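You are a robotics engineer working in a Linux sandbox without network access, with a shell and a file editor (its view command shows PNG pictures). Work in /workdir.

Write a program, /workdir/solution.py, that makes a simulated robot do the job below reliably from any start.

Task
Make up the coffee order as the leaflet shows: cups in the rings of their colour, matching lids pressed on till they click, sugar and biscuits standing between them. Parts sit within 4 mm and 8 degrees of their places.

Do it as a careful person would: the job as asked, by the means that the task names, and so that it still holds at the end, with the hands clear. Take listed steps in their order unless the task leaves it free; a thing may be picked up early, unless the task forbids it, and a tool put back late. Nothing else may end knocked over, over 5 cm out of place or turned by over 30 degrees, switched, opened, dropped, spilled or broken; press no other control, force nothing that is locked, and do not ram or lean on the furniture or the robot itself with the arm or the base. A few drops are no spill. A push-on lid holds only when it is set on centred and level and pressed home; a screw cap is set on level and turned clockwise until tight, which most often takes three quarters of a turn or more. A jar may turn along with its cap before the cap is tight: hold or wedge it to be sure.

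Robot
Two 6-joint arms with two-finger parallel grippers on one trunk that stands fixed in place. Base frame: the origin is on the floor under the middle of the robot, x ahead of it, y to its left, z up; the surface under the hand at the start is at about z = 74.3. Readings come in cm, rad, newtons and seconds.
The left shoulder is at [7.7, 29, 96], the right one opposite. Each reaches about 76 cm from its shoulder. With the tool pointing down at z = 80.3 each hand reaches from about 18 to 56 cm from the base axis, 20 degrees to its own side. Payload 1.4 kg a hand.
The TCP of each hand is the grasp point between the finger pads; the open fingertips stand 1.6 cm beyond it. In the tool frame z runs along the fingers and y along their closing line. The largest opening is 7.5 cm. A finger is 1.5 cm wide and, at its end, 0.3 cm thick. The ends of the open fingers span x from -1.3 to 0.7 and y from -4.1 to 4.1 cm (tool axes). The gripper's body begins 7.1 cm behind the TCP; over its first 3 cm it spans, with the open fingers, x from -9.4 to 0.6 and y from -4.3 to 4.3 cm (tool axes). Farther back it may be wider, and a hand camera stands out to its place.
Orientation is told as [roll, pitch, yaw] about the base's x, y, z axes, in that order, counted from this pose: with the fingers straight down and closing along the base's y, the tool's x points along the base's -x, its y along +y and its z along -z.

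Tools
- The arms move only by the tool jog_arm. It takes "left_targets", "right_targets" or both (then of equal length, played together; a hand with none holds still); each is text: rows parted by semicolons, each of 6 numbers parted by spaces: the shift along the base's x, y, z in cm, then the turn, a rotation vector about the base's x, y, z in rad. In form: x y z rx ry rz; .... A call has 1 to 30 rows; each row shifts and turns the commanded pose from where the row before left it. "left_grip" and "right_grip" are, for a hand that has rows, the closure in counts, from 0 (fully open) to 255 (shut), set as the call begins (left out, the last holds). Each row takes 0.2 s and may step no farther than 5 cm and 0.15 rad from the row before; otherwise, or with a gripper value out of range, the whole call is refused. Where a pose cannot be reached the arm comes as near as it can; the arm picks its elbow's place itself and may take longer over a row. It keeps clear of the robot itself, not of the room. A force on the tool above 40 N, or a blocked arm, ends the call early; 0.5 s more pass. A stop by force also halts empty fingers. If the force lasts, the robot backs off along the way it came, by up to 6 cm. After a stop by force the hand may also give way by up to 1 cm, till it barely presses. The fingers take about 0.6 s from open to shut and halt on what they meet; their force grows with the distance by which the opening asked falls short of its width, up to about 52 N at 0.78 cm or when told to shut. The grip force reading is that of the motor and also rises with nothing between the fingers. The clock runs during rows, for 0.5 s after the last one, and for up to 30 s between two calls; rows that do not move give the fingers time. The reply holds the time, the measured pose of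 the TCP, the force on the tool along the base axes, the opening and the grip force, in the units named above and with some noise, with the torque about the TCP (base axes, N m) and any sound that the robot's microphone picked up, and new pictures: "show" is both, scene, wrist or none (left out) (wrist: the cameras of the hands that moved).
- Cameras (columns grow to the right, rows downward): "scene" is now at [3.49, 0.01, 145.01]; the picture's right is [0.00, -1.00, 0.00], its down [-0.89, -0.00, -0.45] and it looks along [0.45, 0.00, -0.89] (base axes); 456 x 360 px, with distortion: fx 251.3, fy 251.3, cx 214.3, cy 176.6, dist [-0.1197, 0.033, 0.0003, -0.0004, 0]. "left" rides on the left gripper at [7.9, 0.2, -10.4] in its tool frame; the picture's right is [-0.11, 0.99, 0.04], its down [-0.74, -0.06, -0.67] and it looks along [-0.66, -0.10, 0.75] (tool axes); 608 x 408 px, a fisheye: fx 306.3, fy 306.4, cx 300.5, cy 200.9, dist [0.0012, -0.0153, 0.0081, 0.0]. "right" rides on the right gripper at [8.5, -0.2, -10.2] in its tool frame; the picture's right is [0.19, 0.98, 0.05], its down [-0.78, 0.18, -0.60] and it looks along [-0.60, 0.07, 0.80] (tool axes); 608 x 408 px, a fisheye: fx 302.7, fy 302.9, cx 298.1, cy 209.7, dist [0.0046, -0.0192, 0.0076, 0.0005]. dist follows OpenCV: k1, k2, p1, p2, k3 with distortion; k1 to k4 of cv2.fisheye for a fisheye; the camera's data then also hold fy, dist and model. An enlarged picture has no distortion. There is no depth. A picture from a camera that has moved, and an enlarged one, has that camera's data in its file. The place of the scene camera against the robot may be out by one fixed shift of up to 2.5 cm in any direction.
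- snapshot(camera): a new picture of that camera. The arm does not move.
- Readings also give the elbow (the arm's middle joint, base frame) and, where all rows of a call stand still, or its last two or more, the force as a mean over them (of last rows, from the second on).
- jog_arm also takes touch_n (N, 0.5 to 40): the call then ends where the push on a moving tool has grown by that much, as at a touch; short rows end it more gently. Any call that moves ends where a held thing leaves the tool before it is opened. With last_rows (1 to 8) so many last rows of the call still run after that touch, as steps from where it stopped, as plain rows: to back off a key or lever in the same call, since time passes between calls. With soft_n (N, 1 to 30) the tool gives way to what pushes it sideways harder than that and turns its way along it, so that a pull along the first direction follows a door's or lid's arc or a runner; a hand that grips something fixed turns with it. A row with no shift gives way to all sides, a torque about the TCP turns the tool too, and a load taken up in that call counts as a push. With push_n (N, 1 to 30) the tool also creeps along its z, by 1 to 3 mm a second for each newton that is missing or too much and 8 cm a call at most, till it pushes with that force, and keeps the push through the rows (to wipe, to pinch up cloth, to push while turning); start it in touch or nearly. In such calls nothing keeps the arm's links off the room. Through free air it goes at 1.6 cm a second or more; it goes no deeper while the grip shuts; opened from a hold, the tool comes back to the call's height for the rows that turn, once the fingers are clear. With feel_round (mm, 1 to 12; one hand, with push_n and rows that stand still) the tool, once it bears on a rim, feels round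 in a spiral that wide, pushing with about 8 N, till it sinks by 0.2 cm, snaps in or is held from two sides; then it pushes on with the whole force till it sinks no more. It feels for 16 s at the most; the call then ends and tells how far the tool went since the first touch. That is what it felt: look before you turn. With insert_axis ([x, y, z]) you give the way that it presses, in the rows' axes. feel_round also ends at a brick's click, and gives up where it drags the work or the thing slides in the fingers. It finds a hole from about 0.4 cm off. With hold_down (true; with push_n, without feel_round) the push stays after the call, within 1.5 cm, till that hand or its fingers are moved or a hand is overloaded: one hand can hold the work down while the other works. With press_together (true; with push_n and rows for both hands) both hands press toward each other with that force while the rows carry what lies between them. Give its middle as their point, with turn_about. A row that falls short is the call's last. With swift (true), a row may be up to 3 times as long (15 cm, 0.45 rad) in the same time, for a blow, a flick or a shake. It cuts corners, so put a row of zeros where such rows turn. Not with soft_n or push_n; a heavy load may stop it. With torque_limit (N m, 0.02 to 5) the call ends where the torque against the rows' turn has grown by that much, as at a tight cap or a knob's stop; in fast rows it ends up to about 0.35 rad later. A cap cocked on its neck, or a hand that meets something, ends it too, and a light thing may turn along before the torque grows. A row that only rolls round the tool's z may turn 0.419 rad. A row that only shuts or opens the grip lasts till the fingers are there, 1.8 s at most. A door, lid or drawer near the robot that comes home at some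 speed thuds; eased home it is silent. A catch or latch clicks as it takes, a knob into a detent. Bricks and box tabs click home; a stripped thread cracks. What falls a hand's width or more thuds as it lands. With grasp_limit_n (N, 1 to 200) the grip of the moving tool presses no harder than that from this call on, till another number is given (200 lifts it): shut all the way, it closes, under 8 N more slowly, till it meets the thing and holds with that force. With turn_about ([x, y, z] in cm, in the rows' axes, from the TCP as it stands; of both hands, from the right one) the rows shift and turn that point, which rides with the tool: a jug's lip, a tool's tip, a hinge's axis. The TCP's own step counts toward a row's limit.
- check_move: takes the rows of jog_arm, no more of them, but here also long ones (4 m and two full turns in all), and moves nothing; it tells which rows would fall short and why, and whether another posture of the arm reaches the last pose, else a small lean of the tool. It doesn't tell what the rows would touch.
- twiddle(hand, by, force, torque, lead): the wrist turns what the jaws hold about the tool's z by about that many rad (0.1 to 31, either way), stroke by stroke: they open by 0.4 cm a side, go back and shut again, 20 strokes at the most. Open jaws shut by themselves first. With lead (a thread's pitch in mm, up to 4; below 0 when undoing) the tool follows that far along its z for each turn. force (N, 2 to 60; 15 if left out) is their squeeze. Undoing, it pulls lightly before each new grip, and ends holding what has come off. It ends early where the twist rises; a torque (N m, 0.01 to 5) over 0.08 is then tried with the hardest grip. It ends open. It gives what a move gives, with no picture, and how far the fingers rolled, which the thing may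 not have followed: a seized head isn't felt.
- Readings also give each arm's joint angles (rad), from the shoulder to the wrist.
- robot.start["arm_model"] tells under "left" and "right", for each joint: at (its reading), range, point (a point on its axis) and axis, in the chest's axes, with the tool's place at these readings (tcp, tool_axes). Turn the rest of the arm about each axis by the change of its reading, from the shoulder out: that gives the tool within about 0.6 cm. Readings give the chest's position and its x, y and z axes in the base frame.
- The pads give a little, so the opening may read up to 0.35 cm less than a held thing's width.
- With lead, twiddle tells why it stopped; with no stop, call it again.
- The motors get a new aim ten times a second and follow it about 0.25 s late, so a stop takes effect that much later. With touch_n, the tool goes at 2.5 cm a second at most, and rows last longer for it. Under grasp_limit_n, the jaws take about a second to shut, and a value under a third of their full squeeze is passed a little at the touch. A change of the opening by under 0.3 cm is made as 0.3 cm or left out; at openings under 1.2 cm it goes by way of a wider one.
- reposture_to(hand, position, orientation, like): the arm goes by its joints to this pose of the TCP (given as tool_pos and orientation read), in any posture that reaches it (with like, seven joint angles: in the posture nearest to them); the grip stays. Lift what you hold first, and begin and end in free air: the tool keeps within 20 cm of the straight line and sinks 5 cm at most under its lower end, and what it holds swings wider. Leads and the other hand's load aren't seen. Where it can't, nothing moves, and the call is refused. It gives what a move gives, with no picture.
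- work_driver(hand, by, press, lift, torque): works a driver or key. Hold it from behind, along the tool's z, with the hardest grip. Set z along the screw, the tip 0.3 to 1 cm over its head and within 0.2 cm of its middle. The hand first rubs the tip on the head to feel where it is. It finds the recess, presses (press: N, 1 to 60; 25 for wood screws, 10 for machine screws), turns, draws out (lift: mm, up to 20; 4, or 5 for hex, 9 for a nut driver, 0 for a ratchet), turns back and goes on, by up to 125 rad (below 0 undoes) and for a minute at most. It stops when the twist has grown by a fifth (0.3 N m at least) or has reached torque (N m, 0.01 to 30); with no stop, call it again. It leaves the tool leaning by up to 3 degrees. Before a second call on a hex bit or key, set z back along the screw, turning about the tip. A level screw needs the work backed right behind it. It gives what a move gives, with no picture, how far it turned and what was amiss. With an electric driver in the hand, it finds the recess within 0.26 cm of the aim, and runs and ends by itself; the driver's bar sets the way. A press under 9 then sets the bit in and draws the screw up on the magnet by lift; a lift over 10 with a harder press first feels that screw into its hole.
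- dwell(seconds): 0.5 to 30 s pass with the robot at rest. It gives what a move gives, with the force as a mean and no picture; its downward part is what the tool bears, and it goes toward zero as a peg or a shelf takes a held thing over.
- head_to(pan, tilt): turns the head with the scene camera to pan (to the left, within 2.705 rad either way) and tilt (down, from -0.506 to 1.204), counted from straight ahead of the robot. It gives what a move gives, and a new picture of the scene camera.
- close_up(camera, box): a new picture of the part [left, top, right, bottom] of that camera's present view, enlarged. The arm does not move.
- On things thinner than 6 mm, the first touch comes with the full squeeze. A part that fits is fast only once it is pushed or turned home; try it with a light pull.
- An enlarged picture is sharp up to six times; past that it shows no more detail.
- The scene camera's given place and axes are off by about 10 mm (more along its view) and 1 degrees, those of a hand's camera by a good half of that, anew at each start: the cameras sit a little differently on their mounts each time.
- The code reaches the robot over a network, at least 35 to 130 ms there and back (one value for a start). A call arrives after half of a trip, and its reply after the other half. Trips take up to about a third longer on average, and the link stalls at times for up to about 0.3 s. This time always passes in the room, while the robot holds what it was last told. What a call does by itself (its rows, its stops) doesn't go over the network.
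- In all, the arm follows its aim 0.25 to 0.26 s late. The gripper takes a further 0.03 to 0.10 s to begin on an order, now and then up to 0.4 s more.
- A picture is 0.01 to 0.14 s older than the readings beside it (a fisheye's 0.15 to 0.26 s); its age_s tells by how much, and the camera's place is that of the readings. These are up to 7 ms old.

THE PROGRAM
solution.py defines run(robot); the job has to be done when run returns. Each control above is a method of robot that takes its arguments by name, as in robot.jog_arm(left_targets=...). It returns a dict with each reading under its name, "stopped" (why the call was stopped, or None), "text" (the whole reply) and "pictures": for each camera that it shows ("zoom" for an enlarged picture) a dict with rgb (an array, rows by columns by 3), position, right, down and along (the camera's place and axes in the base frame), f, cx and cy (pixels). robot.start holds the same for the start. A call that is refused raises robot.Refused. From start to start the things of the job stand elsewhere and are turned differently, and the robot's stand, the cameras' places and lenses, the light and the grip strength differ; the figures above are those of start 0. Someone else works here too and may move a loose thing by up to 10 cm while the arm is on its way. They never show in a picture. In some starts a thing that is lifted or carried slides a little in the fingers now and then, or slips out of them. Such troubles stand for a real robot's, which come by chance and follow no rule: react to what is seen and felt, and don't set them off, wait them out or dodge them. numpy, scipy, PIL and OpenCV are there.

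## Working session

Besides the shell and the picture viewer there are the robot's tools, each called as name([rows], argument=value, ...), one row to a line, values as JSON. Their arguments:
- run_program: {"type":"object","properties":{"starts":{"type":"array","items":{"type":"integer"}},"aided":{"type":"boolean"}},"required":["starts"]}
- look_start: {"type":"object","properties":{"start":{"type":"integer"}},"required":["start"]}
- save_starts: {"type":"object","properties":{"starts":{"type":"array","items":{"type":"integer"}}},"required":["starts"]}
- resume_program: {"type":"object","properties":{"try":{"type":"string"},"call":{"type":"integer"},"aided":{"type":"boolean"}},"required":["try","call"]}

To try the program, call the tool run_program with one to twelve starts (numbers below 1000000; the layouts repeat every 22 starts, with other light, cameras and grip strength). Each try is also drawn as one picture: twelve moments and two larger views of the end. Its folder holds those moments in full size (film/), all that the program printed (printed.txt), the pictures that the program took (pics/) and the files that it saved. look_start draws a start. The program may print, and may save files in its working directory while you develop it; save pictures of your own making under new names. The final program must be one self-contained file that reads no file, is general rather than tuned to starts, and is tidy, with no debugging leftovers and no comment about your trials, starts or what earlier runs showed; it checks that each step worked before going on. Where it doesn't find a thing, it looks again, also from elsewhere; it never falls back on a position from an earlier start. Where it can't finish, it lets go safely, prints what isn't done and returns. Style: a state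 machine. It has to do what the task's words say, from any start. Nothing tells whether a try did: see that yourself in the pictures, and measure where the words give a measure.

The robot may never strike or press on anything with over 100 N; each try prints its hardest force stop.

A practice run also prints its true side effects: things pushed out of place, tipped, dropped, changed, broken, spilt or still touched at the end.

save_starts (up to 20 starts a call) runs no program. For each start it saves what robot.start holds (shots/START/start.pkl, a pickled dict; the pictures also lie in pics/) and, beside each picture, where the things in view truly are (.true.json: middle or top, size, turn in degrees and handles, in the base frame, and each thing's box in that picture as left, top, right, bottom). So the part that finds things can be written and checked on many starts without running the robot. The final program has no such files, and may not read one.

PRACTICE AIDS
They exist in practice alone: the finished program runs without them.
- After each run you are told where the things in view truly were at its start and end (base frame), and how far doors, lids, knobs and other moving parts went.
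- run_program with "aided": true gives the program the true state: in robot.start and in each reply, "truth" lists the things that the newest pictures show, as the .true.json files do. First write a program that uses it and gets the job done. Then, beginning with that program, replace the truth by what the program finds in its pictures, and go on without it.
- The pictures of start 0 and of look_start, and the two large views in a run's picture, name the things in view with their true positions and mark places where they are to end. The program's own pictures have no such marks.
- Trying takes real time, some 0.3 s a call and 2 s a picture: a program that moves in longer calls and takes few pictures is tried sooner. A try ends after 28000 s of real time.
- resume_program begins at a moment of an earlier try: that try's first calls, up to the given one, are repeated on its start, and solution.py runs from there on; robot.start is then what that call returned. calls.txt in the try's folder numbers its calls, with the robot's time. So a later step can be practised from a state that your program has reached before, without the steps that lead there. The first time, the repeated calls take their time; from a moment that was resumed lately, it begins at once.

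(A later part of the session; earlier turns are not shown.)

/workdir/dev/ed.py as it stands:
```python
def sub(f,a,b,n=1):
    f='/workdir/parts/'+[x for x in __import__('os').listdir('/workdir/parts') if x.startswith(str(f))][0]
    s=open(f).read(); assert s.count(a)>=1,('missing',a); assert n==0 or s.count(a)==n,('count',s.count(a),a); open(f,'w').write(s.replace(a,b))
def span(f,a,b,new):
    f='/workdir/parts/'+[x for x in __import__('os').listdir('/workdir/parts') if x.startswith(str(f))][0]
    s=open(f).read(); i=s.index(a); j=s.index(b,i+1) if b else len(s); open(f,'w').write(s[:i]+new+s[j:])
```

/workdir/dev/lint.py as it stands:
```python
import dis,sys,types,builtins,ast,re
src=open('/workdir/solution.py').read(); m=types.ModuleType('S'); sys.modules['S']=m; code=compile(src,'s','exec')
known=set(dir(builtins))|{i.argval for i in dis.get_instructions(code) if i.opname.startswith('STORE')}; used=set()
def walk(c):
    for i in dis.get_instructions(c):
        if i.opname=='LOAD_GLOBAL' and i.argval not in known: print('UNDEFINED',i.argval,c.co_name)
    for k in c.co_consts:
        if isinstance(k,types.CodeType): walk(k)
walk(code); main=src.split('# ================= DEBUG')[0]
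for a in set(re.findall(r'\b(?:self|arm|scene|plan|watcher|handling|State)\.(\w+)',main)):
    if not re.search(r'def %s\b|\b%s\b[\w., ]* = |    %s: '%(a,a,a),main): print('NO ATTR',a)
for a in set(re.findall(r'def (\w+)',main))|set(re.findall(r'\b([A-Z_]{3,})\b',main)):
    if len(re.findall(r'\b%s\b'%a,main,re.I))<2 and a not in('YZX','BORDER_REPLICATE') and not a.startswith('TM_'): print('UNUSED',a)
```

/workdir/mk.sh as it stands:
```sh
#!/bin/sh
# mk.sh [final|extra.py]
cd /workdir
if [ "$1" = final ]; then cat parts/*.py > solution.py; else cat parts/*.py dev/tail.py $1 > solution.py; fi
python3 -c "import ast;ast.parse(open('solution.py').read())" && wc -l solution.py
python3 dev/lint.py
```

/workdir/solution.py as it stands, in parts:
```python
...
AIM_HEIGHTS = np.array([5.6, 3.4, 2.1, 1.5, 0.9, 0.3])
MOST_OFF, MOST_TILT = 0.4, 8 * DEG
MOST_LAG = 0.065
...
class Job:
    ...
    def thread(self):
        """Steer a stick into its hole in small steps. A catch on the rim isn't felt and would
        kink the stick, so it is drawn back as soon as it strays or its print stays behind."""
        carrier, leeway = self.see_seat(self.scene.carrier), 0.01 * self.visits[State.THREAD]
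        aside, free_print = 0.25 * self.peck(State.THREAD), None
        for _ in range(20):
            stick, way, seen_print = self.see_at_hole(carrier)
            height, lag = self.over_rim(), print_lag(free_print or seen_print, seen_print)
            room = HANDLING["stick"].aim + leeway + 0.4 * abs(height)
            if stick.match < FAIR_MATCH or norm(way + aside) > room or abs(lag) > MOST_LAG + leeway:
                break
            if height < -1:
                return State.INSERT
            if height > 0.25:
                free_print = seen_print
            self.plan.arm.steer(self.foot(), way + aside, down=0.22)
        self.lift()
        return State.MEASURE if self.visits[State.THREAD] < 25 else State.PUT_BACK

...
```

```bash
cd /workdir/dev && export OMP_NUM_THREADS=1 && python3 - <<'E'
from ed import *
sub(6,'leeway + 0.4 * abs(height)','leeway + 0.4 * abs(height - CATCH_HEIGHT)')
sub(6,'''MOST_OFF, MOST_TILT''','''# The height of a stick's tapered foot over the rim of its hole at which it can catch there.
CATCH_HEIGHT = -0.1
MOST_OFF, MOST_TILT''')
E
cd /workdir; ./mk.sh final; awk 'length>100' solution.py; grep -n -i "truth\|pickle\|debug\|open(\|trial\|earlier run" solution.py; md5sum solution.py; sed -n 1,40p solution.py
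```

```text
2300 solution.py
NO ATTR mean
UNUSED MORPH_CLOSE
UNUSED MORPH_OPEN
UNUSED ZYZ
UNUSED INTER_LINEAR
eb51f0844e7e9c20070f8545a212907b  solution.py
"""Make up the coffee order: cups, lids, sugar sticks and biscuits go into the carrier.

Every thing is found by fitting its outline to the edges in a picture. The arms and the
cameras are first calibrated against the pattern on the carrier; from then on all poses
are 4 x 4 matrices in that calibrated frame. Lengths are in cm and angles in rad.
"""
import copy
import itertools
from collections import Counter
from dataclasses import dataclass, replace
from enum import Enum, auto

import cv2
import numpy as np
from numpy.linalg import inv, norm
from scipy.optimize import least_squares
from scipy.spatial import ConvexHull
from scipy.spatial.transform import Rotation

DEG = np.pi / 180
UP = np.array([0.0, 0.0, 1.0])
FINGERS_DOWN = np.diag([-1.0, 1.0, -1.0])


# ---------------------------------------------------------------- poses

def frame(rotation=np.eye(3), position=(0, 0, 0)):
    pose = np.eye(4)
    pose[:3, :3], pose[:3, 3] = rotation, position
    return pose


def turn(vector):
    return cv2.Rodrigues(np.array(vector, float))[0]


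def upright(position, yaw=0.0):
    return frame(turn(yaw * UP), position)
```

run_program(starts=[601,602,603,604,605,606,607,608,609,610,611,612])

```text
start 601: the simulator could not run this start; take another

start 602: the simulator could not run this start; take another

start 603: the simulator could not run this start; take another

start 604: the simulator could not run this start; take another

start 605: the simulator could not run this start; take another

start 606: the simulator could not run this start; take another

start 607: the simulator could not run this start; take another

start 608: the simulator could not run this start; take another

start 609: the simulator could not run this start; take another

start 610: the simulator could not run this start; take another

start 611: the simulator could not run this start; take another

start 612: the simulator could not run this start; take another
```

```bash
cd /workdir; df -h . /tmp | tail -2; free -g | head -2; ls -la runs | tail -5; ls -la runs/053* 2>/dev/null | head -20; md5sum solution.py; cp solution.py dev/final_053.py; cp -r parts dev/parts_053; python3 -c "import solution; print('imports')"
```

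```text
/dev/vda        252G  9.6G   72G  12% /
/dev/vda        252G  9.6G   72G  12% /
               total        used        free      shared  buff/cache   available
Mem:               3           0           3           0           0           3
drwxr-xr-x   4 agent agent  4096 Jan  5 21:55 053_start608
drwxr-xr-x   4 agent agent  4096 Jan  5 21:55 053_start609
drwxr-xr-x   4 agent agent  4096 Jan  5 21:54 053_start610
drwxr-xr-x   4 agent agent  4096 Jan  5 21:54 053_start611
drwxr-xr-x   4 agent agent  4096 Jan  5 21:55 053_start612
runs/053_start601:
total 132
drwxr-xr-x   4 agent agent   4096 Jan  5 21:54 .
drwxr-xr-x 374 agent agent  12288 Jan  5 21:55 ..
drwxr-xr-x   2 agent agent   4096 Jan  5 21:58 .link
drwxr-xr-x   2 agent agent   4096 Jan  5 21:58 pics
-rw-r--r--   1 agent agent      0 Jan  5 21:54 printed.txt
-rw-r--r--   1 agent agent 108855 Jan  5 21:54 solution.py

runs/053_start602:
total 132
drwxr-xr-x   4 agent agent   4096 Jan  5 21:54 .
drwxr-xr-x 374 agent agent  12288 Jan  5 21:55 ..
drwxr-xr-x   2 agent agent   4096 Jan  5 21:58 .link
drwxr-xr-x   2 agent agent   4096 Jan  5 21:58 pics
-rw-r--r--   1 agent agent      0 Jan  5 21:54 printed.txt
-rw-r--r--   1 agent agent 108855 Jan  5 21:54 solution.py

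runs/053_start603:
total 132
eb51f0844e7e9c20070f8545a212907b  solution.py
imports
```

run_program(starts=[623,624,625,626,627,628])

```text
start 623: the program ran to its end; ended at 983 s after 737 calls; force stops 0; side effects: none; picture: runs/054_start623/film.png
truly, at the start (base frame, cm): cup carrier middle [33.3, 4.8, 75.2], turned -177.0 degrees; black piccolo cup middle [21.8, 23.5, 76.8], turned -96.0 degrees; black piccolo cup middle [36.4, 20.4, 76.8], turned -83.0 degrees; white piccolo cup middle [29.4, -17.5, 76.8], turned -80.0 degrees; white piccolo cup middle [37.9, -16.8, 76.8], turned -120.0 degrees; wrapped biscuit middle [52.6, 25.4, 77.9], turned 76.0 degrees; sugar stick middle [54.0, 31.2, 78.0]; wrapped biscuit middle [47.4, -26.0, 77.9], turned 75.0 degrees; sugar stick middle [45.9, -31.8, 78.0]; black piccolo lid middle [31.6, 36.1, 74.5], turned -142.0 degrees; black piccolo lid middle [44.2, 33.3, 74.5], turned -65.0 degrees; white piccolo lid middle [26.0, -31.3, 74.5], turned -13.0 degrees; white piccolo lid middle [34.9, -34.8, 74.5], turned 41.0 degrees; sugar caddy middle [53.3, 28.1, 75.0], turned -104.0 degrees; sugar caddy middle [46.7, -28.7, 75.0], turned -105.0 degrees; leaflet middle [66.2, 0.4, 87.9], turned -100.0 degrees
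truly, at the end (base frame, cm): cup carrier middle [33.5, 4.9, 75.1], turned -178.0 degrees; black piccolo cup middle [41.5, 0.6, 77.1], turned 166.0 degrees; black piccolo cup middle [41.1, 9.6, 77.1], turned -97.0 degrees; white piccolo cup middle [26.0, 0.0, 77.1], turned -49.0 degrees; white piccolo cup middle [25.6, 9.3, 77.1], turned -42.0 degrees; wrapped biscuit middle [33.8, -1.4, 77.7], turned 1.0 degrees; sugar stick middle [33.5, 6.9, 77.8]; wrapped biscuit middle [33.2, 11.1, 77.7], turned -176.0 degrees; sugar stick middle [33.6, 2.8, 77.8]; black piccolo lid middle [41.5, 0.6, 80.6], turned 133.0 degrees; black piccolo lid middle [41.1, 9.6, 80.6], turned -103.0 degrees; white piccolo lid middle [26.0, 0.0, 80.6], turned 112.0 degrees; white piccolo lid middle [25.6, 9.3, 80.6], turned 108.0 degrees; sugar caddy middle [46.7, -28.7, 75.0], turned -104.0 degrees
The order is made up.

start 624: the program ran to its end; ended at 1107 s after 761 calls; force stops 0; side effects: none; picture: runs/054_start624/film.png
truly, at the start (base frame, cm): cup carrier middle [39.1, 3.1, 74.7], turned -96.0 degrees; black piccolo cup middle [30.8, 25.0, 76.4], turned 127.0 degrees; black piccolo cup middle [44.4, 24.6, 76.4], turned -85.0 degrees; white piccolo cup middle [32.4, -16.3, 76.4], turned -65.0 degrees; white piccolo cup middle [41.7, -16.9, 76.4], turned -10.0 degrees; wrapped biscuit middle [56.0, 30.4, 77.6], turned -94.0 degrees; sugar stick middle [55.8, 36.9, 77.7]; wrapped biscuit middle [53.6, -19.0, 77.6], turned 88.0 degrees; sugar stick middle [54.1, -25.4, 77.7]; black piccolo lid middle [31.1, 38.7, 73.9], turned -22.0 degrees; black piccolo lid middle [45.4, 35.1, 73.9], turned -58.0 degrees; white piccolo lid middle [27.4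, -29.8, 73.9], turned 31.0 degrees; white piccolo lid middle [44.1, -33.7, 73.9], turned 52.0 degrees; sugar caddy middle [55.9, 33.4, 74.4], turned -88.0 degrees; leaflet middle [68.4, 2.9, 86.9], turned -90.0 degrees; sugar caddy middle [53.8, -22.0, 74.4], turned -86.0 degrees
truly, at the end (base frame, cm): cup carrier middle [39.4, 3.1, 74.6], turned -96.0 degrees; black piccolo cup middle [35.4, 11.9, 76.8], turned 142.0 degrees; black piccolo cup middle [45.2, 10.7, 76.8], turned -105.0 degrees; white piccolo cup middle [43.6, -5.7, 76.8], turned -57.0 degrees; white piccolo cup middle [33.7, -4.7, 76.8], turned 15.0 degrees; wrapped biscuit middle [45.9, 2.4, 77.3], turned -96.0 degrees; sugar stick middle [41.6, 2.7, 77.5]; wrapped biscuit middle [32.8, 3.7, 77.3], turned 83.0 degrees; sugar stick middle [37.2, 3.3, 77.5]; black piccolo lid middle [35.4, 11.9, 80.5], turned -79.0 degrees; black piccolo lid middle [45.2, 10.7, 80.5], turned -94.0 degrees; white piccolo lid middle [33.7, -4.7, 80.5], turned 19.0 degrees; white piccolo lid middle [43.6, -5.7, 80.5], turned 87.0 degrees
The order is made up.

start 625: the program ran to its end; ended at 1005 s after 746 calls; force stops 0; side effects: none; picture: runs/054_start625/film.png
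truly, at the start (base frame, cm): cup carrier middle [37.1, 0.4, 74.9], turned 176.0 degrees; black piccolo cup middle [31.0, 26.3, 76.5], turned -24.0 degrees; black piccolo cup middle [43.2, 24.8, 76.5], turned -90.0 degrees; white piccolo cup middle [27.3, -17.9, 76.5], turned -87.0 degrees; white piccolo cup middle [44.4, -17.3, 76.5], turned -14.0 degrees; wrapped biscuit middle [53.6, 20.3, 77.6], turned -87.0 degrees; sugar stick middle [54.2, 26.2, 77.7]; wrapped biscuit middle [52.9, -20.9, 77.6], turned 117.0 degrees; sugar stick middle [55.6, -26.2, 77.7]; black piccolo lid middle [31.3, 34.7, 74.2], turned -48.0 degrees; black piccolo lid middle [52.0, 38.5, 74.2], turned -4.0 degrees; white piccolo lid middle [26.6, -26.8, 74.2], turned -9.0 degrees; white piccolo lid middle [36.1, -28.1, 74.2], turned 113.0 degrees; sugar caddy middle [54.2, -23.3, 74.7], turned -63.0 degrees; sugar caddy middle [53.9, 23.1, 74.7], turned -95.0 degrees; leaflet middle [70.2, 5.8, 85.9], turned -93.0 degrees
truly, at the end (base frame, cm): cup carrier middle [37.4, 0.5, 74.9], turned 175.0 degrees; black piccolo cup middle [45.6, 4.4, 76.9], turned -33.0 degrees; black piccolo cup middle [44.6, -4.6, 76.9], turned -124.0 degrees; white piccolo cup middle [29.3, -3.4, 76.9], turned -59.0 degrees; white piccolo cup middle [30.1, 5.8, 76.9], turned 21.0 degrees; wrapped biscuit middle [36.8, -5.7, 77.4], turned 175.0 degrees; sugar stick middle [37.7, 2.6, 77.5]; wrapped biscuit middle [37.8, 6.7, 77.4], turned 176.0 degrees; sugar stick middle [37.2, -1.5, 77.5]; black piccolo lid middle [45.6, 4.4, 80.2], turned -115.0 degrees; black piccolo lid middle [44.6, -4.6, 80.2], turned -53.0 degrees; white piccolo lid middle [30.1, 5.8, 80.2], turned -22.0 degrees; white piccolo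 lid middle [29.3, -3.4, 80.2], turned 148.0 degrees
The order is made up.

start 626: the program ran to its end; ended at 1048 s after 745 calls; force stops 0; side effects: none; picture: runs/054_start626/film.png
truly, at the start (base frame, cm): cup carrier middle [31.6, -0.2, 75.8], turned 84.0 degrees; black piccolo cup middle [29.9, 20.0, 77.4], turned -87.0 degrees; black piccolo cup middle [42.5, 20.1, 77.4], turned -86.0 degrees; white piccolo cup middle [26.1, -19.9, 77.4], turned -119.0 degrees; white piccolo cup middle [35.7, -24.5, 77.4], turned -97.0 degrees; wrapped biscuit middle [50.3, 24.1, 78.4], turned 72.0 degrees; sugar stick middle [52.1, 29.5, 78.5]; wrapped biscuit middle [51.1, -28.5, 78.4], turned 72.0 degrees; sugar stick middle [49.2, -33.9, 78.5]; black piccolo lid middle [30.1, 31.2, 75.2], turned 25.0 degrees; black piccolo lid middle [43.0, 35.5, 75.2], turned -24.0 degrees; white piccolo lid middle [24.2, -31.6, 75.2], turned -26.0 degrees; white piccolo lid middle [35.5, -35.9, 75.2], turned 29.0 degrees; sugar caddy middle [51.2, 26.6, 75.6], turned -108.0 degrees; sugar caddy middle [50.3, -31.0, 75.6], turned -108.0 degrees; leaflet middle [66.1, 0.1, 88.1], turned -102.0 degrees
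truly, at the end (base frame, cm): cup carrier middle [31.6, -0.1, 75.8], turned 84.0 degrees; black piccolo cup middle [26.4, -7.0, 77.7], turned -78.0 degrees; black piccolo cup middle [35.0, -7.9, 77.7], turned -122.0 degrees; white piccolo cup middle [28.1, 7.9, 77.7], turned -90.0 degrees; white piccolo cup middle [36.9, 6.8, 77.7], turned -58.0 degrees; wrapped biscuit middle [37.4, -0.8, 78.2], turned 84.0 degrees; sugar stick middle [29.6, 0.1, 78.3]; wrapped biscuit middle [25.8, 0.6, 78.2], turned 84.0 degrees; sugar stick middle [33.6, -0.3, 78.3]; black piccolo lid middle [35.0, -7.9, 81.0], turned 12.0 degrees; black piccolo lid middle [26.4, -7.0, 81.0], turned -91.0 degrees; white piccolo lid middle [36.9, 6.8, 81.0], turned 5.0 degrees; white piccolo lid middle [28.1, 7.9, 81.0], turned 53.0 degrees; sugar caddy middle [50.2, -30.8, 75.6], turned -109.0 degrees; sugar caddy middle [51.1, 26.6, 75.6], turned -108.0 degrees
The order is made up.

start 627: the program ran to its end; ended at 1025 s after 775 calls; force stops 0; side effects: none; picture: runs/054_start627/film.png
truly, at the start (base frame, cm): cup carrier middle [38.0, 0.5, 76.4], turned 161.0 degrees; black piccolo cup middle [31.2, 22.8, 78.0], turned -65.0 degrees; black piccolo cup middle [47.1, 20.7, 78.0], turned -79.0 degrees; white piccolo cup middle [33.6, -18.9, 78.0], turned -85.0 degrees; white piccolo cup middle [43.5, -21.1, 78.0], turned -89.0 degrees; wrapped biscuit middle [57.3, 24.0, 79.1], turned 76.0 degrees; sugar stick middle [58.7, 29.8, 79.2]; wrapped biscuit middle [57.6, -24.1, 79.1], turned 88.0 degrees; sugar stick middle [57.4, -30.1, 79.2]; black piccolo lid middle [37.4, 33.9, 75.7], turned -115.0 degrees; black piccolo lid middle [47.7, 33.9,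 75.7], turned -47.0 degrees; white piccolo lid middle [37.3, -33.3, 75.7], turned 22.0 degrees; white piccolo lid middle [49.0, -31.2, 75.7], turned 59.0 degrees; sugar caddy middle [57.5, -26.9, 76.2], turned -92.0 degrees; leaflet middle [72.8, 2.6, 87.3], turned -84.0 degrees; sugar caddy middle [58.0, 26.7, 76.2], turned -104.0 degrees
truly, at the end (base frame, cm): cup carrier middle [38.1, 0.5, 76.4], turned 160.0 degrees; black piccolo cup middle [43.9, -6.3, 78.4], turned -76.0 degrees; black piccolo cup middle [47.0, 2.2, 78.4], turned -100.0 degrees; white piccolo cup middle [32.4, 7.6, 78.4], turned -48.0 degrees; white piccolo cup middle [29.3, -1.1, 78.4], turned -50.0 degrees; wrapped biscuit middle [36.1, -5.2, 78.9], turned -20.0 degrees; sugar stick middle [37.5, -1.3, 79.0]; wrapped biscuit middle [40.1, 6.4, 78.9], turned 161.0 degrees; sugar stick middle [38.9, 2.6, 79.0]; black piccolo lid middle [43.9, -6.3, 81.8], turned -171.0 degrees; black piccolo lid middle [47.0, 2.2, 81.8], turned -89.0 degrees; white piccolo lid middle [32.4, 7.6, 81.8], turned 82.0 degrees; white piccolo lid middle [29.3, -1.1, 81.8], turned 117.0 degrees
The order is made up.

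start 628: the program ran to its end; ended at 990 s after 714 calls; force stops 0; side effects: none; picture: runs/054_start628/film.png
truly, at the start (base frame, cm): cup carrier middle [40.5, 2.5, 76.0], turned 57.0 degrees; black piccolo cup middle [30.6, 23.6, 77.5], turned -98.0 degrees; black piccolo cup middle [45.7, 20.4, 77.5], turned -109.0 degrees; white piccolo cup middle [36.3, -20.7, 77.5], turned -114.0 degrees; white piccolo cup middle [46.9, -24.1, 77.5], turned -80.0 degrees; wrapped biscuit middle [61.5, 25.6, 78.6], turned 83.0 degrees; sugar stick middle [62.2, 31.5, 78.8]; wrapped biscuit middle [58.0, -25.8, 78.6], turned 83.0 degrees; sugar stick middle [57.2, -31.7, 78.8]; black piccolo lid middle [35.7, 35.4, 75.3], turned -106.0 degrees; black piccolo lid middle [51.7, 31.6, 75.3], turned -46.0 degrees; white piccolo lid middle [29.1, -33.9, 75.3], turned 36.0 degrees; white piccolo lid middle [47.9, -36.8, 75.3], turned 47.0 degrees; sugar caddy middle [57.6, -28.5, 75.8], turned -97.0 degrees
truly, at the end (base frame, cm): cup carrier middle [40.8, 2.6, 76.0], turned 58.0 degrees; black piccolo cup middle [40.7, -6.5, 77.9], turned -106.0 degrees; black piccolo cup middle [32.8, -1.5, 77.9], turned -141.0 degrees; white piccolo cup middle [48.9, 6.7, 77.9], turned -108.0 degrees; white piccolo cup middle [41.2, 11.6, 77.9], turned -47.0 degrees; wrapped biscuit middle [35.7, 5.8, 78.4], turned 56.0 degrees; sugar stick middle [42.6, 1.5, 78.6]; wrapped biscuit middle [46.0, -0.6, 78.4], turned 59.0 degrees; sugar stick middle [39.1, 3.7, 78.6]; black piccolo lid middle [32.8, -1.5, 81.3], turned -167.0 degrees; black piccolo lid middle [40.7, -6.5, 81.3], turned -97.0 degrees; white piccolo lid middle [48.9, 6.7, 81.3], turned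 143.0 degrees; white piccolo lid middle [41.2, 11.6, 81.3], turned 100.0 degrees
The order is made up.
```

run_program(starts=[629,630,631,632,633,634,635,636])

```text
start 629: the program ran to its end; ended at 964 s after 704 calls; force stops 0; side effects: none; picture: runs/055_start629/film.png
truly, at the start (base frame, cm): cup carrier middle [41.5, 5.5, 75.4], turned -173.0 degrees; black piccolo cup middle [29.6, 24.2, 77.1], turned -79.0 degrees; black piccolo cup middle [46.2, 22.5, 77.1], turned -79.0 degrees; white piccolo cup middle [41.2, -8.8, 77.1], turned -73.0 degrees; white piccolo cup middle [52.6, -8.7, 77.1], turned -93.0 degrees; wrapped biscuit middle [56.6, 28.1, 78.2], turned 88.0 degrees; sugar stick middle [56.8, 34.3, 78.4]; wrapped biscuit middle [59.6, -16.8, 78.2], turned 102.0 degrees; sugar stick middle [60.8, -22.8, 78.3]; black piccolo lid middle [30.5, 34.0, 74.7], turned -46.0 degrees; black piccolo lid middle [41.0, 34.5, 74.7], turned -40.0 degrees; white piccolo lid middle [41.4, -32.0, 74.7], turned 10.0 degrees; white piccolo lid middle [51.5, -33.2, 74.7], turned 144.0 degrees
truly, at the end (base frame, cm): cup carrier middle [41.7, 5.5, 75.4], turned -174.0 degrees; black piccolo cup middle [49.1, 10.9, 77.5], turned -60.0 degrees; black piccolo cup middle [50.2, 1.6, 77.5], turned -102.0 degrees; white piccolo cup middle [33.2, 9.5, 77.5], turned -68.0 degrees; white piccolo cup middle [34.2, 0.0, 77.5], turned -69.0 degrees; wrapped biscuit middle [42.3, -1.0, 78.0], turned 6.0 degrees; sugar stick middle [41.5, 7.7, 78.2]; wrapped biscuit middle [40.9, 11.8, 78.0], turned -174.0 degrees; sugar stick middle [41.9, 3.3, 78.2]; black piccolo lid middle [49.1, 10.9, 81.0], turned -117.0 degrees; black piccolo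 lid middle [50.2, 1.6, 81.0], turned -77.0 degrees; white piccolo lid middle [33.2, 9.5, 81.0], turned 70.0 degrees; white piccolo lid middle [34.2, 0.0, 81.0], turned -172.0 degrees
The order is made up.

start 630: the program ran to its end; ended at 965 s after 686 calls; force stops 0; side effects: none; picture: runs/055_start630/film.png
truly, at the start (base frame, cm): cup carrier middle [45.2, 10.0, 76.3], turned -165.0 degrees; black piccolo cup middle [31.8, 27.2, 77.9], turned 35.0 degrees; black piccolo cup middle [43.6, 25.9, 77.9], turned -68.0 degrees; white piccolo cup middle [39.3, -14.6, 77.9], turned -61.0 degrees; white piccolo cup middle [54.5, -4.4, 77.9], turned -70.0 degrees; wrapped biscuit middle [55.3, 32.4, 79.1], turned 107.0 degrees; sugar stick middle [53.5, 38.3, 79.2]; wrapped biscuit middle [70.0, -13.4, 79.1], turned 95.0 degrees; sugar stick middle [70.5, -19.6, 79.2]; black piccolo lid middle [28.0, 36.5, 75.5], turned -2.0 degrees; black piccolo lid middle [40.8, 40.2, 75.5], turned -11.0 degrees; white piccolo lid middle [37.1, -27.7, 75.5], turned -12.0 degrees; white piccolo lid middle [52.1, -15.2, 75.5], turned 77.0 degrees; sugar caddy middle [54.5, 35.2, 76.1], turned -73.0 degrees; leaflet middle [73.0, 16.9, 87.7], turned -86.0 degrees
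truly, at the end (base frame, cm): cup carrier middle [45.4, 10.1, 76.3], turned -165.0 degrees; black piccolo cup middle [54.4, 7.5, 78.3], turned 48.0 degrees; black piccolo cup middle [52.0, 16.7, 78.3], turned -86.0 degrees; white piccolo cup middle [38.9, 3.6, 78.3], turned -38.0 degrees; white piccolo cup middle [36.3, 12.6, 78.3], turned -53.0 degrees; wrapped biscuit middle [43.9, 16.2, 78.8], turned 15.0 degrees; sugar stick middle [44.9, 12.2, 79.0]; wrapped biscuit middle [46.9, 3.8, 78.8], turned -166.0 degrees; sugar stick middle [46.0, 8.0, 79.0]; black piccolo lid middle [52.0, 16.7, 81.8], turned -77.0 degrees; black piccolo lid middle [54.4, 7.5, 81.8], turned -51.0 degrees; white piccolo lid middle [38.9, 3.6, 81.8], turned 30.0 degrees; white piccolo lid middle [36.3, 12.6, 81.8], turned 113.0 degrees; sugar caddy middle [54.5, 35.2, 76.1], turned -73.0 degrees
truly, parts that move: label print key slides from 0 (shut) to 3 (open) mm: -0 at the start, -0 to -0 on the way, -0 at the end
The order is made up.

start 631: the program ran to its end; ended at 1033 s after 761 calls; force stops 0; side effects: none; picture: runs/055_start631/film.png
truly, at the start (base frame, cm): cup carrier middle [49.2, 3.6, 75.9], turned 1.0 degrees; black piccolo cup middle [40.4, 20.3, 77.5], turned -98.0 degrees; black piccolo cup middle [50.9, 24.9, 77.5], turned -94.0 degrees; white piccolo cup middle [37.5, -18.7, 77.5], turned -82.0 degrees; white piccolo cup middle [54.1, -13.6, 77.5], turned -82.0 degrees; wrapped biscuit middle [62.9, 27.3, 78.6], turned 99.0 degrees; sugar stick middle [61.9, 33.2, 78.7]; wrapped biscuit middle [56.2, -23.1, 78.6], turned 99.0 degrees; sugar stick middle [57.1, -29.0, 78.7]; black piccolo lid middle [38.3, 41.3,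 75.2], turned -105.0 degrees; black piccolo lid middle [50.9, 35.8, 75.2], turned -37.0 degrees; white piccolo lid middle [34.2, -34.1, 75.2], turned -4.0 degrees; white piccolo lid middle [47.8, -31.3, 75.2], turned 41.0 degrees; sugar caddy middle [56.6, -25.8, 75.7], turned -81.0 degrees
truly, at the end (base frame, cm): cup carrier middle [49.7, 3.5, 75.9], turned 2.0 degrees; black piccolo cup middle [41.8, 7.9, 77.9], turned -115.0 degrees; black piccolo cup middle [42.2, -1.4, 77.9], turned -131.0 degrees; white piccolo cup middle [57.4, 8.2, 77.9], turned -45.0 degrees; white piccolo cup middle [57.6, -0.8, 77.9], turned -74.0 degrees; wrapped biscuit middle [49.6, 9.7, 78.4], turned 2.0 degrees; sugar stick middle [49.7, 5.6, 78.5]; wrapped biscuit middle [49.8, -2.6, 78.4], turned -178.0 degrees; sugar stick middle [49.8, 1.6, 78.5]; black piccolo lid middle [42.2, -1.4, 81.3], turned -170.0 degrees; black piccolo lid middle [41.8, 7.9, 81.3], turned -83.0 degrees; white piccolo lid middle [57.6, -0.8, 81.3], turned 51.0 degrees; white piccolo lid middle [57.4, 8.2, 81.3], turned 90.0 degrees
The order is made up.

start 632: the program ran to its end; ended at 1107 s after 788 calls; force stops 0; side effects: none; picture: runs/055_start632/film.png
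truly, at the start (base frame, cm): cup carrier middle [42.4, 4.1, 75.8], turned -7.0 degrees; black piccolo cup middle [36.7, 21.8, 77.5], turned 67.0 degrees; black piccolo cup middle [49.0, 22.2, 77.5], turned -57.0 degrees; white piccolo cup middle [35.9, -16.9, 77.5], turned -133.0 degrees; white piccolo cup middle [47.5, -19.0, 77.5], turned 152.0 degrees; wrapped biscuit middle [59.0, 24.2, 78.7], turned 89.0 degrees; sugar stick middle [59.1, 30.6, 78.8]; wrapped biscuit middle [58.1, -16.5, 78.7], turned 78.0 degrees; sugar stick middle [56.7, -22.7, 78.8]; black piccolo lid middle [34.0, 33.6, 75.1], turned -91.0 degrees; black piccolo lid middle [44.9, 37.1, 75.1], turned -42.0 degrees; white piccolo lid middle [36.5, -33.2, 75.1], turned 85.0 degrees; white piccolo lid middle [47.8, -37.7, 75.1], turned 74.0 degrees; sugar caddy middle [59.1, 27.2, 75.6], turned -91.0 degrees; sugar caddy middle [57.5, -19.4, 75.6], turned -102.0 degrees; leaflet middle [75.2, 10.7, 88.5], turned -89.0 degrees
truly, at the end (base frame, cm): cup carrier middle [42.8, 4.2, 75.8], turned -7.0 degrees; black piccolo cup middle [34.0, 0.3, 77.9], turned 35.0 degrees; black piccolo cup middle [35.2, 10.0, 77.9], turned -75.0 degrees; white piccolo cup middle [51.8, 8.1, 77.9], turned -102.0 degrees; white piccolo cup middle [50.7, -1.6, 77.9], turned 167.0 degrees; wrapped biscuit middle [43.6, 10.7, 78.5], turned -6.0 degrees; sugar stick middle [43.1, 6.4, 78.6]; wrapped biscuit middle [42.0, -2.2, 78.5], turned 174.0 degrees; sugar stick middle [42.5, 2.0, 78.6]; black piccolo lid middle [35.2, 10.0, 81.5], turned -126.0 degrees; black piccolo lid middle [34.0, 0.3, 81.5], turned -92.0 degrees; white piccolo lid middle [50.7, -1.6, 81.5], turned 125.0 degrees; white piccolo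 lid middle [51.8, 8.1, 81.5], turned 130.0 degrees
The order is made up.

start 633: the program ran to its end; ended at 1013 s after 815 calls; force stops 0; side effects: none; picture: runs/055_start633/film.png
truly, at the start (base frame, cm): cup carrier middle [34.7, 5.3, 76.0], turned -86.0 degrees; black piccolo cup middle [27.5, 26.1, 77.6], turned -84.0 degrees; black piccolo cup middle [48.6, 26.0, 77.6], turned -115.0 degrees; white piccolo cup middle [39.4, -15.8, 77.6], turned -82.0 degrees; white piccolo cup middle [54.9, -6.2, 77.6], turned -54.0 degrees; wrapped biscuit middle [66.5, 25.0, 78.7], turned 74.0 degrees; sugar stick middle [68.2, 30.8, 78.9]; wrapped biscuit middle [56.9, -17.6, 78.7], turned 93.0 degrees; sugar stick middle [57.2, -23.7, 78.9]; black piccolo lid middle [35.2, 35.1, 75.3], turned -117.0 degrees; black piccolo lid middle [49.8, 39.9, 75.3], turned -30.0 degrees; white piccolo lid middle [32.5, -28.4, 75.3], turned 30.0 degrees; white piccolo lid middle [44.4, -31.0, 75.3], turned 51.0 degrees; sugar caddy middle [57.0, -20.4, 75.8], turned -87.0 degrees
truly, at the end (base frame, cm): cup carrier middle [34.9, 5.3, 76.0], turned -87.0 degrees; black piccolo cup middle [29.9, 12.7, 78.0], turned -109.0 degrees; black piccolo cup middle [39.1, 13.3, 78.0], turned -126.0 degrees; white piccolo cup middle [40.2, -2.2, 78.0], turned -55.0 degrees; white piccolo cup middle [30.7, -2.9, 78.0], turned -16.0 degrees; wrapped biscuit middle [41.3, 5.6, 78.5], turned 94.0 degrees; sugar stick middle [32.8, 5.2, 78.7]; wrapped biscuit middle [28.7, 5.0, 78.5], turned 94.0 degrees; sugar stick middle [37.2, 5.5, 78.7]; black piccolo lid middle [29.9, 12.7, 81.5], turned -170.0 degrees; black piccolo lid middle [39.1, 13.3, 81.5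], turned -73.0 degrees; white piccolo lid middle [40.2, -2.2, 81.5], turned 49.0 degrees; white piccolo lid middle [30.7, -2.9, 81.5], turned 100.0 degrees
The order is made up.

start 634: the program ran to its end; ended at 1001 s after 703 calls; force stops 0; side effects: none; picture: runs/055_start634/film.png
truly, at the start (base frame, cm): cup carrier middle [33.0, 3.0, 76.0], turned 79.0 degrees; black piccolo cup middle [32.7, 22.4, 77.5], turned -85.0 degrees; black piccolo cup middle [52.5, 11.3, 77.5], turned -80.0 degrees; white piccolo cup middle [24.6, -16.8, 77.5], turned -107.0 degrees; white piccolo cup middle [33.8, -18.5, 77.5], turned -103.0 degrees; wrapped biscuit middle [43.7, 19.4, 78.6], turned 77.0 degrees; sugar stick middle [45.0, 25.1, 78.7]; wrapped biscuit middle [54.7, -24.5, 78.6], turned 95.0 degrees; sugar stick middle [55.2, -30.3, 78.7]; black piccolo lid middle [34.5, 37.3, 75.3], turned -87.0 degrees; black piccolo lid middle [50.3, 37.6, 75.3], turned -63.0 degrees; white piccolo lid middle [27.3, -32.3, 75.3], turned -8.0 degrees; white piccolo lid middle [39.0, -30.9, 75.3], turned -65.0 degrees; sugar caddy middle [44.3, 22.0, 75.8], turned -103.0 degrees; sugar caddy middle [55.0, -27.2, 75.8], turned -85.0 degrees; leaflet middle [69.0, 1.4, 88.6], turned -91.0 degrees
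truly, at the end (base frame, cm): cup carrier middle [33.3, 3.1, 76.0], turned 79.0 degrees; black piccolo cup middle [27.4, -3.6, 77.9], turned -129.0 degrees; black piccolo cup middle [36.2, -5.1, 77.9], turned -112.0 degrees; white piccolo cup middle [39.2, 9.8, 77.9], turned -113.0 degrees; white piccolo cup middle [30.3, 11.4, 77.9], turned -73.0 degrees; wrapped biscuit middle [39.3, 1.8, 78.4], turned 78.0 degrees; sugar stick middle [35.4, 2.7, 78.5]; wrapped biscuit middle [27.3, 4.3, 78.4], turned 80.0 degrees; sugar stick middle [31.3, 3.5, 78.5]; black piccolo lid middle [36.2, -5.1, 81.2], turned -155.0 degrees; black piccolo lid middle [27.4, -3.6, 81.2], turned -126.0 degrees; white piccolo lid middle [39.2, 9.8, 81.2], turned 104.0 degrees; white piccolo lid middle [30.3, 11.4, 81.2], turned -2.0 degrees; sugar caddy middle [44.3, 22.0, 75.8], turned -103.0 degrees
The order is made up.

start 635: the program ran to its end; ended at 1202 s after 1037 calls; force stops 0; side effects: none; picture: runs/055_start635/film.png
truly, at the start (base frame, cm): cup carrier middle [42.6, 8.4, 75.5], turned 97.0 degrees; black piccolo cup middle [31.5, 32.6, 77.0], turned -56.0 degrees; black piccolo cup middle [42.3, 30.8, 77.0], turned -151.0 degrees; white piccolo cup middle [29.0, -12.0, 77.0], turned -130.0 degrees; white piccolo cup middle [48.4, -10.1, 77.0], turned -76.0 degrees; wrapped biscuit middle [57.9, 37.2, 78.0], turned 75.0 degrees; sugar stick middle [59.4, 42.6, 78.1]; wrapped biscuit middle [55.9, -17.9, 78.0], turned 112.0 degrees; sugar stick middle [58.0, -23.1, 78.1]; black piccolo lid middle [28.7, 42.2, 74.8], turned -121.0 degrees; black piccolo lid middle [46.8, 40.4, 74.8], turned -71.0 degrees; white piccolo lid middle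 [32.8, -27.5, 74.8], turned -14.0 degrees; white piccolo lid middle [48.7, -24.0, 74.8], turned 77.0 degrees; sugar caddy middle [58.6, 39.7, 75.3], turned -105.0 degrees; sugar caddy middle [56.8, -20.4, 75.3], turned -68.0 degrees; leaflet middle [70.6, 9.3, 87.1], turned -85.0 degrees
truly, at the end (base frame, cm): cup carrier middle [42.9, 8.6, 75.5], turned 97.0 degrees; black piccolo cup middle [39.5, 0.9, 77.4], turned -120.0 degrees; black piccolo cup middle [47.9, 2.0, 77.4], turned 170.0 degrees; white piccolo cup middle [46.3, 16.4, 77.4], turned -88.0 degrees; white piccolo cup middle [37.7, 15.4, 77.4], turned -50.0 degrees; wrapped biscuit middle [48.6, 9.3, 77.8], turned 97.0 degrees; sugar stick middle [44.8, 8.8, 77.9]; wrapped biscuit middle [37.2, 8.0, 77.8], turned 97.0 degrees; sugar stick middle [41.0, 8.4, 77.9]; black piccolo lid middle [39.5, 0.9, 80.5], turned 140.0 degrees; black piccolo lid middle [47.9, 2.0, 80.5], turned -118.0 degrees; white piccolo lid middle [46.3, 16.4, 80.5], turned -11.0 degrees; white piccolo lid middle [37.7, 15.4, 80.5], turned 104.0 degrees
The order is made up.

start 636: the program ran to its end; ended at 990 s after 707 calls; force stops 0; side effects: none; picture: runs/055_start636/film.png
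truly, at the start (base frame, cm): cup carrier middle [41.5, 3.2, 75.0], turned 78.0 degrees; black piccolo cup middle [37.5, 24.8, 76.5], turned -136.0 degrees; black piccolo cup middle [46.9, 22.0, 76.5], turned -79.0 degrees; white piccolo cup middle [37.4, -18.8, 76.5], turned -101.0 degrees; white piccolo cup middle [50.5, -17.2, 76.5], turned 75.0 degrees; wrapped biscuit middle [58.2, 29.1, 77.6], turned 65.0 degrees; sugar stick middle [60.6, 34.4, 77.7]; wrapped biscuit middle [71.3, -17.9, 77.6], turned -102.0 degrees; sugar stick middle [70.0, -23.5, 77.7]; black piccolo lid middle [34.5, 39.1, 74.3], turned -62.0 degrees; black piccolo lid middle [46.7, 35.3, 74.3], turned 32.0 degrees; white piccolo lid middle [35.8, -29.7, 74.3], turned 25.0 degrees; white piccolo lid middle [48.1, -32.6, 74.3], turned 38.0 degrees; sugar caddy middle [59.3, 31.6, 74.8], turned -115.0 degrees; leaflet middle [73.4, 9.7, 86.7], turned -92.0 degrees
truly, at the end (base frame, cm): cup carrier middle [41.8, 3.3, 75.0], turned 78.0 degrees; black piccolo cup middle [36.1, -3.3, 76.9], turned 179.0 degrees; black piccolo cup middle [44.7, -5.0, 76.9], turned -110.0 degrees; white piccolo cup middle [39.0, 11.6, 76.9], turned -64.0 degrees; white piccolo cup middle [47.8, 9.7, 76.9], turned 106.0 degrees; wrapped biscuit middle [47.7, 2.0, 77.4], turned 77.0 degrees; sugar stick middle [39.8, 3.7, 77.5]; wrapped biscuit middle [36.1, 4.6, 77.4], turned -102.0 degrees; sugar stick middle [43.8, 2.8, 77.5]; black piccolo lid middle [44.7, -5.0, 80.2], turned -124.0 degrees; black piccolo lid middle [36.1, -3.3, 80.2], turned -34.0 degrees; white piccolo lid middle [47.8, 9.7, 80.2], turned 64.0 degrees; white piccolo lid middle [39.0, 11.6, 80.2], turned 95.0 degrees
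The order is made up.
```

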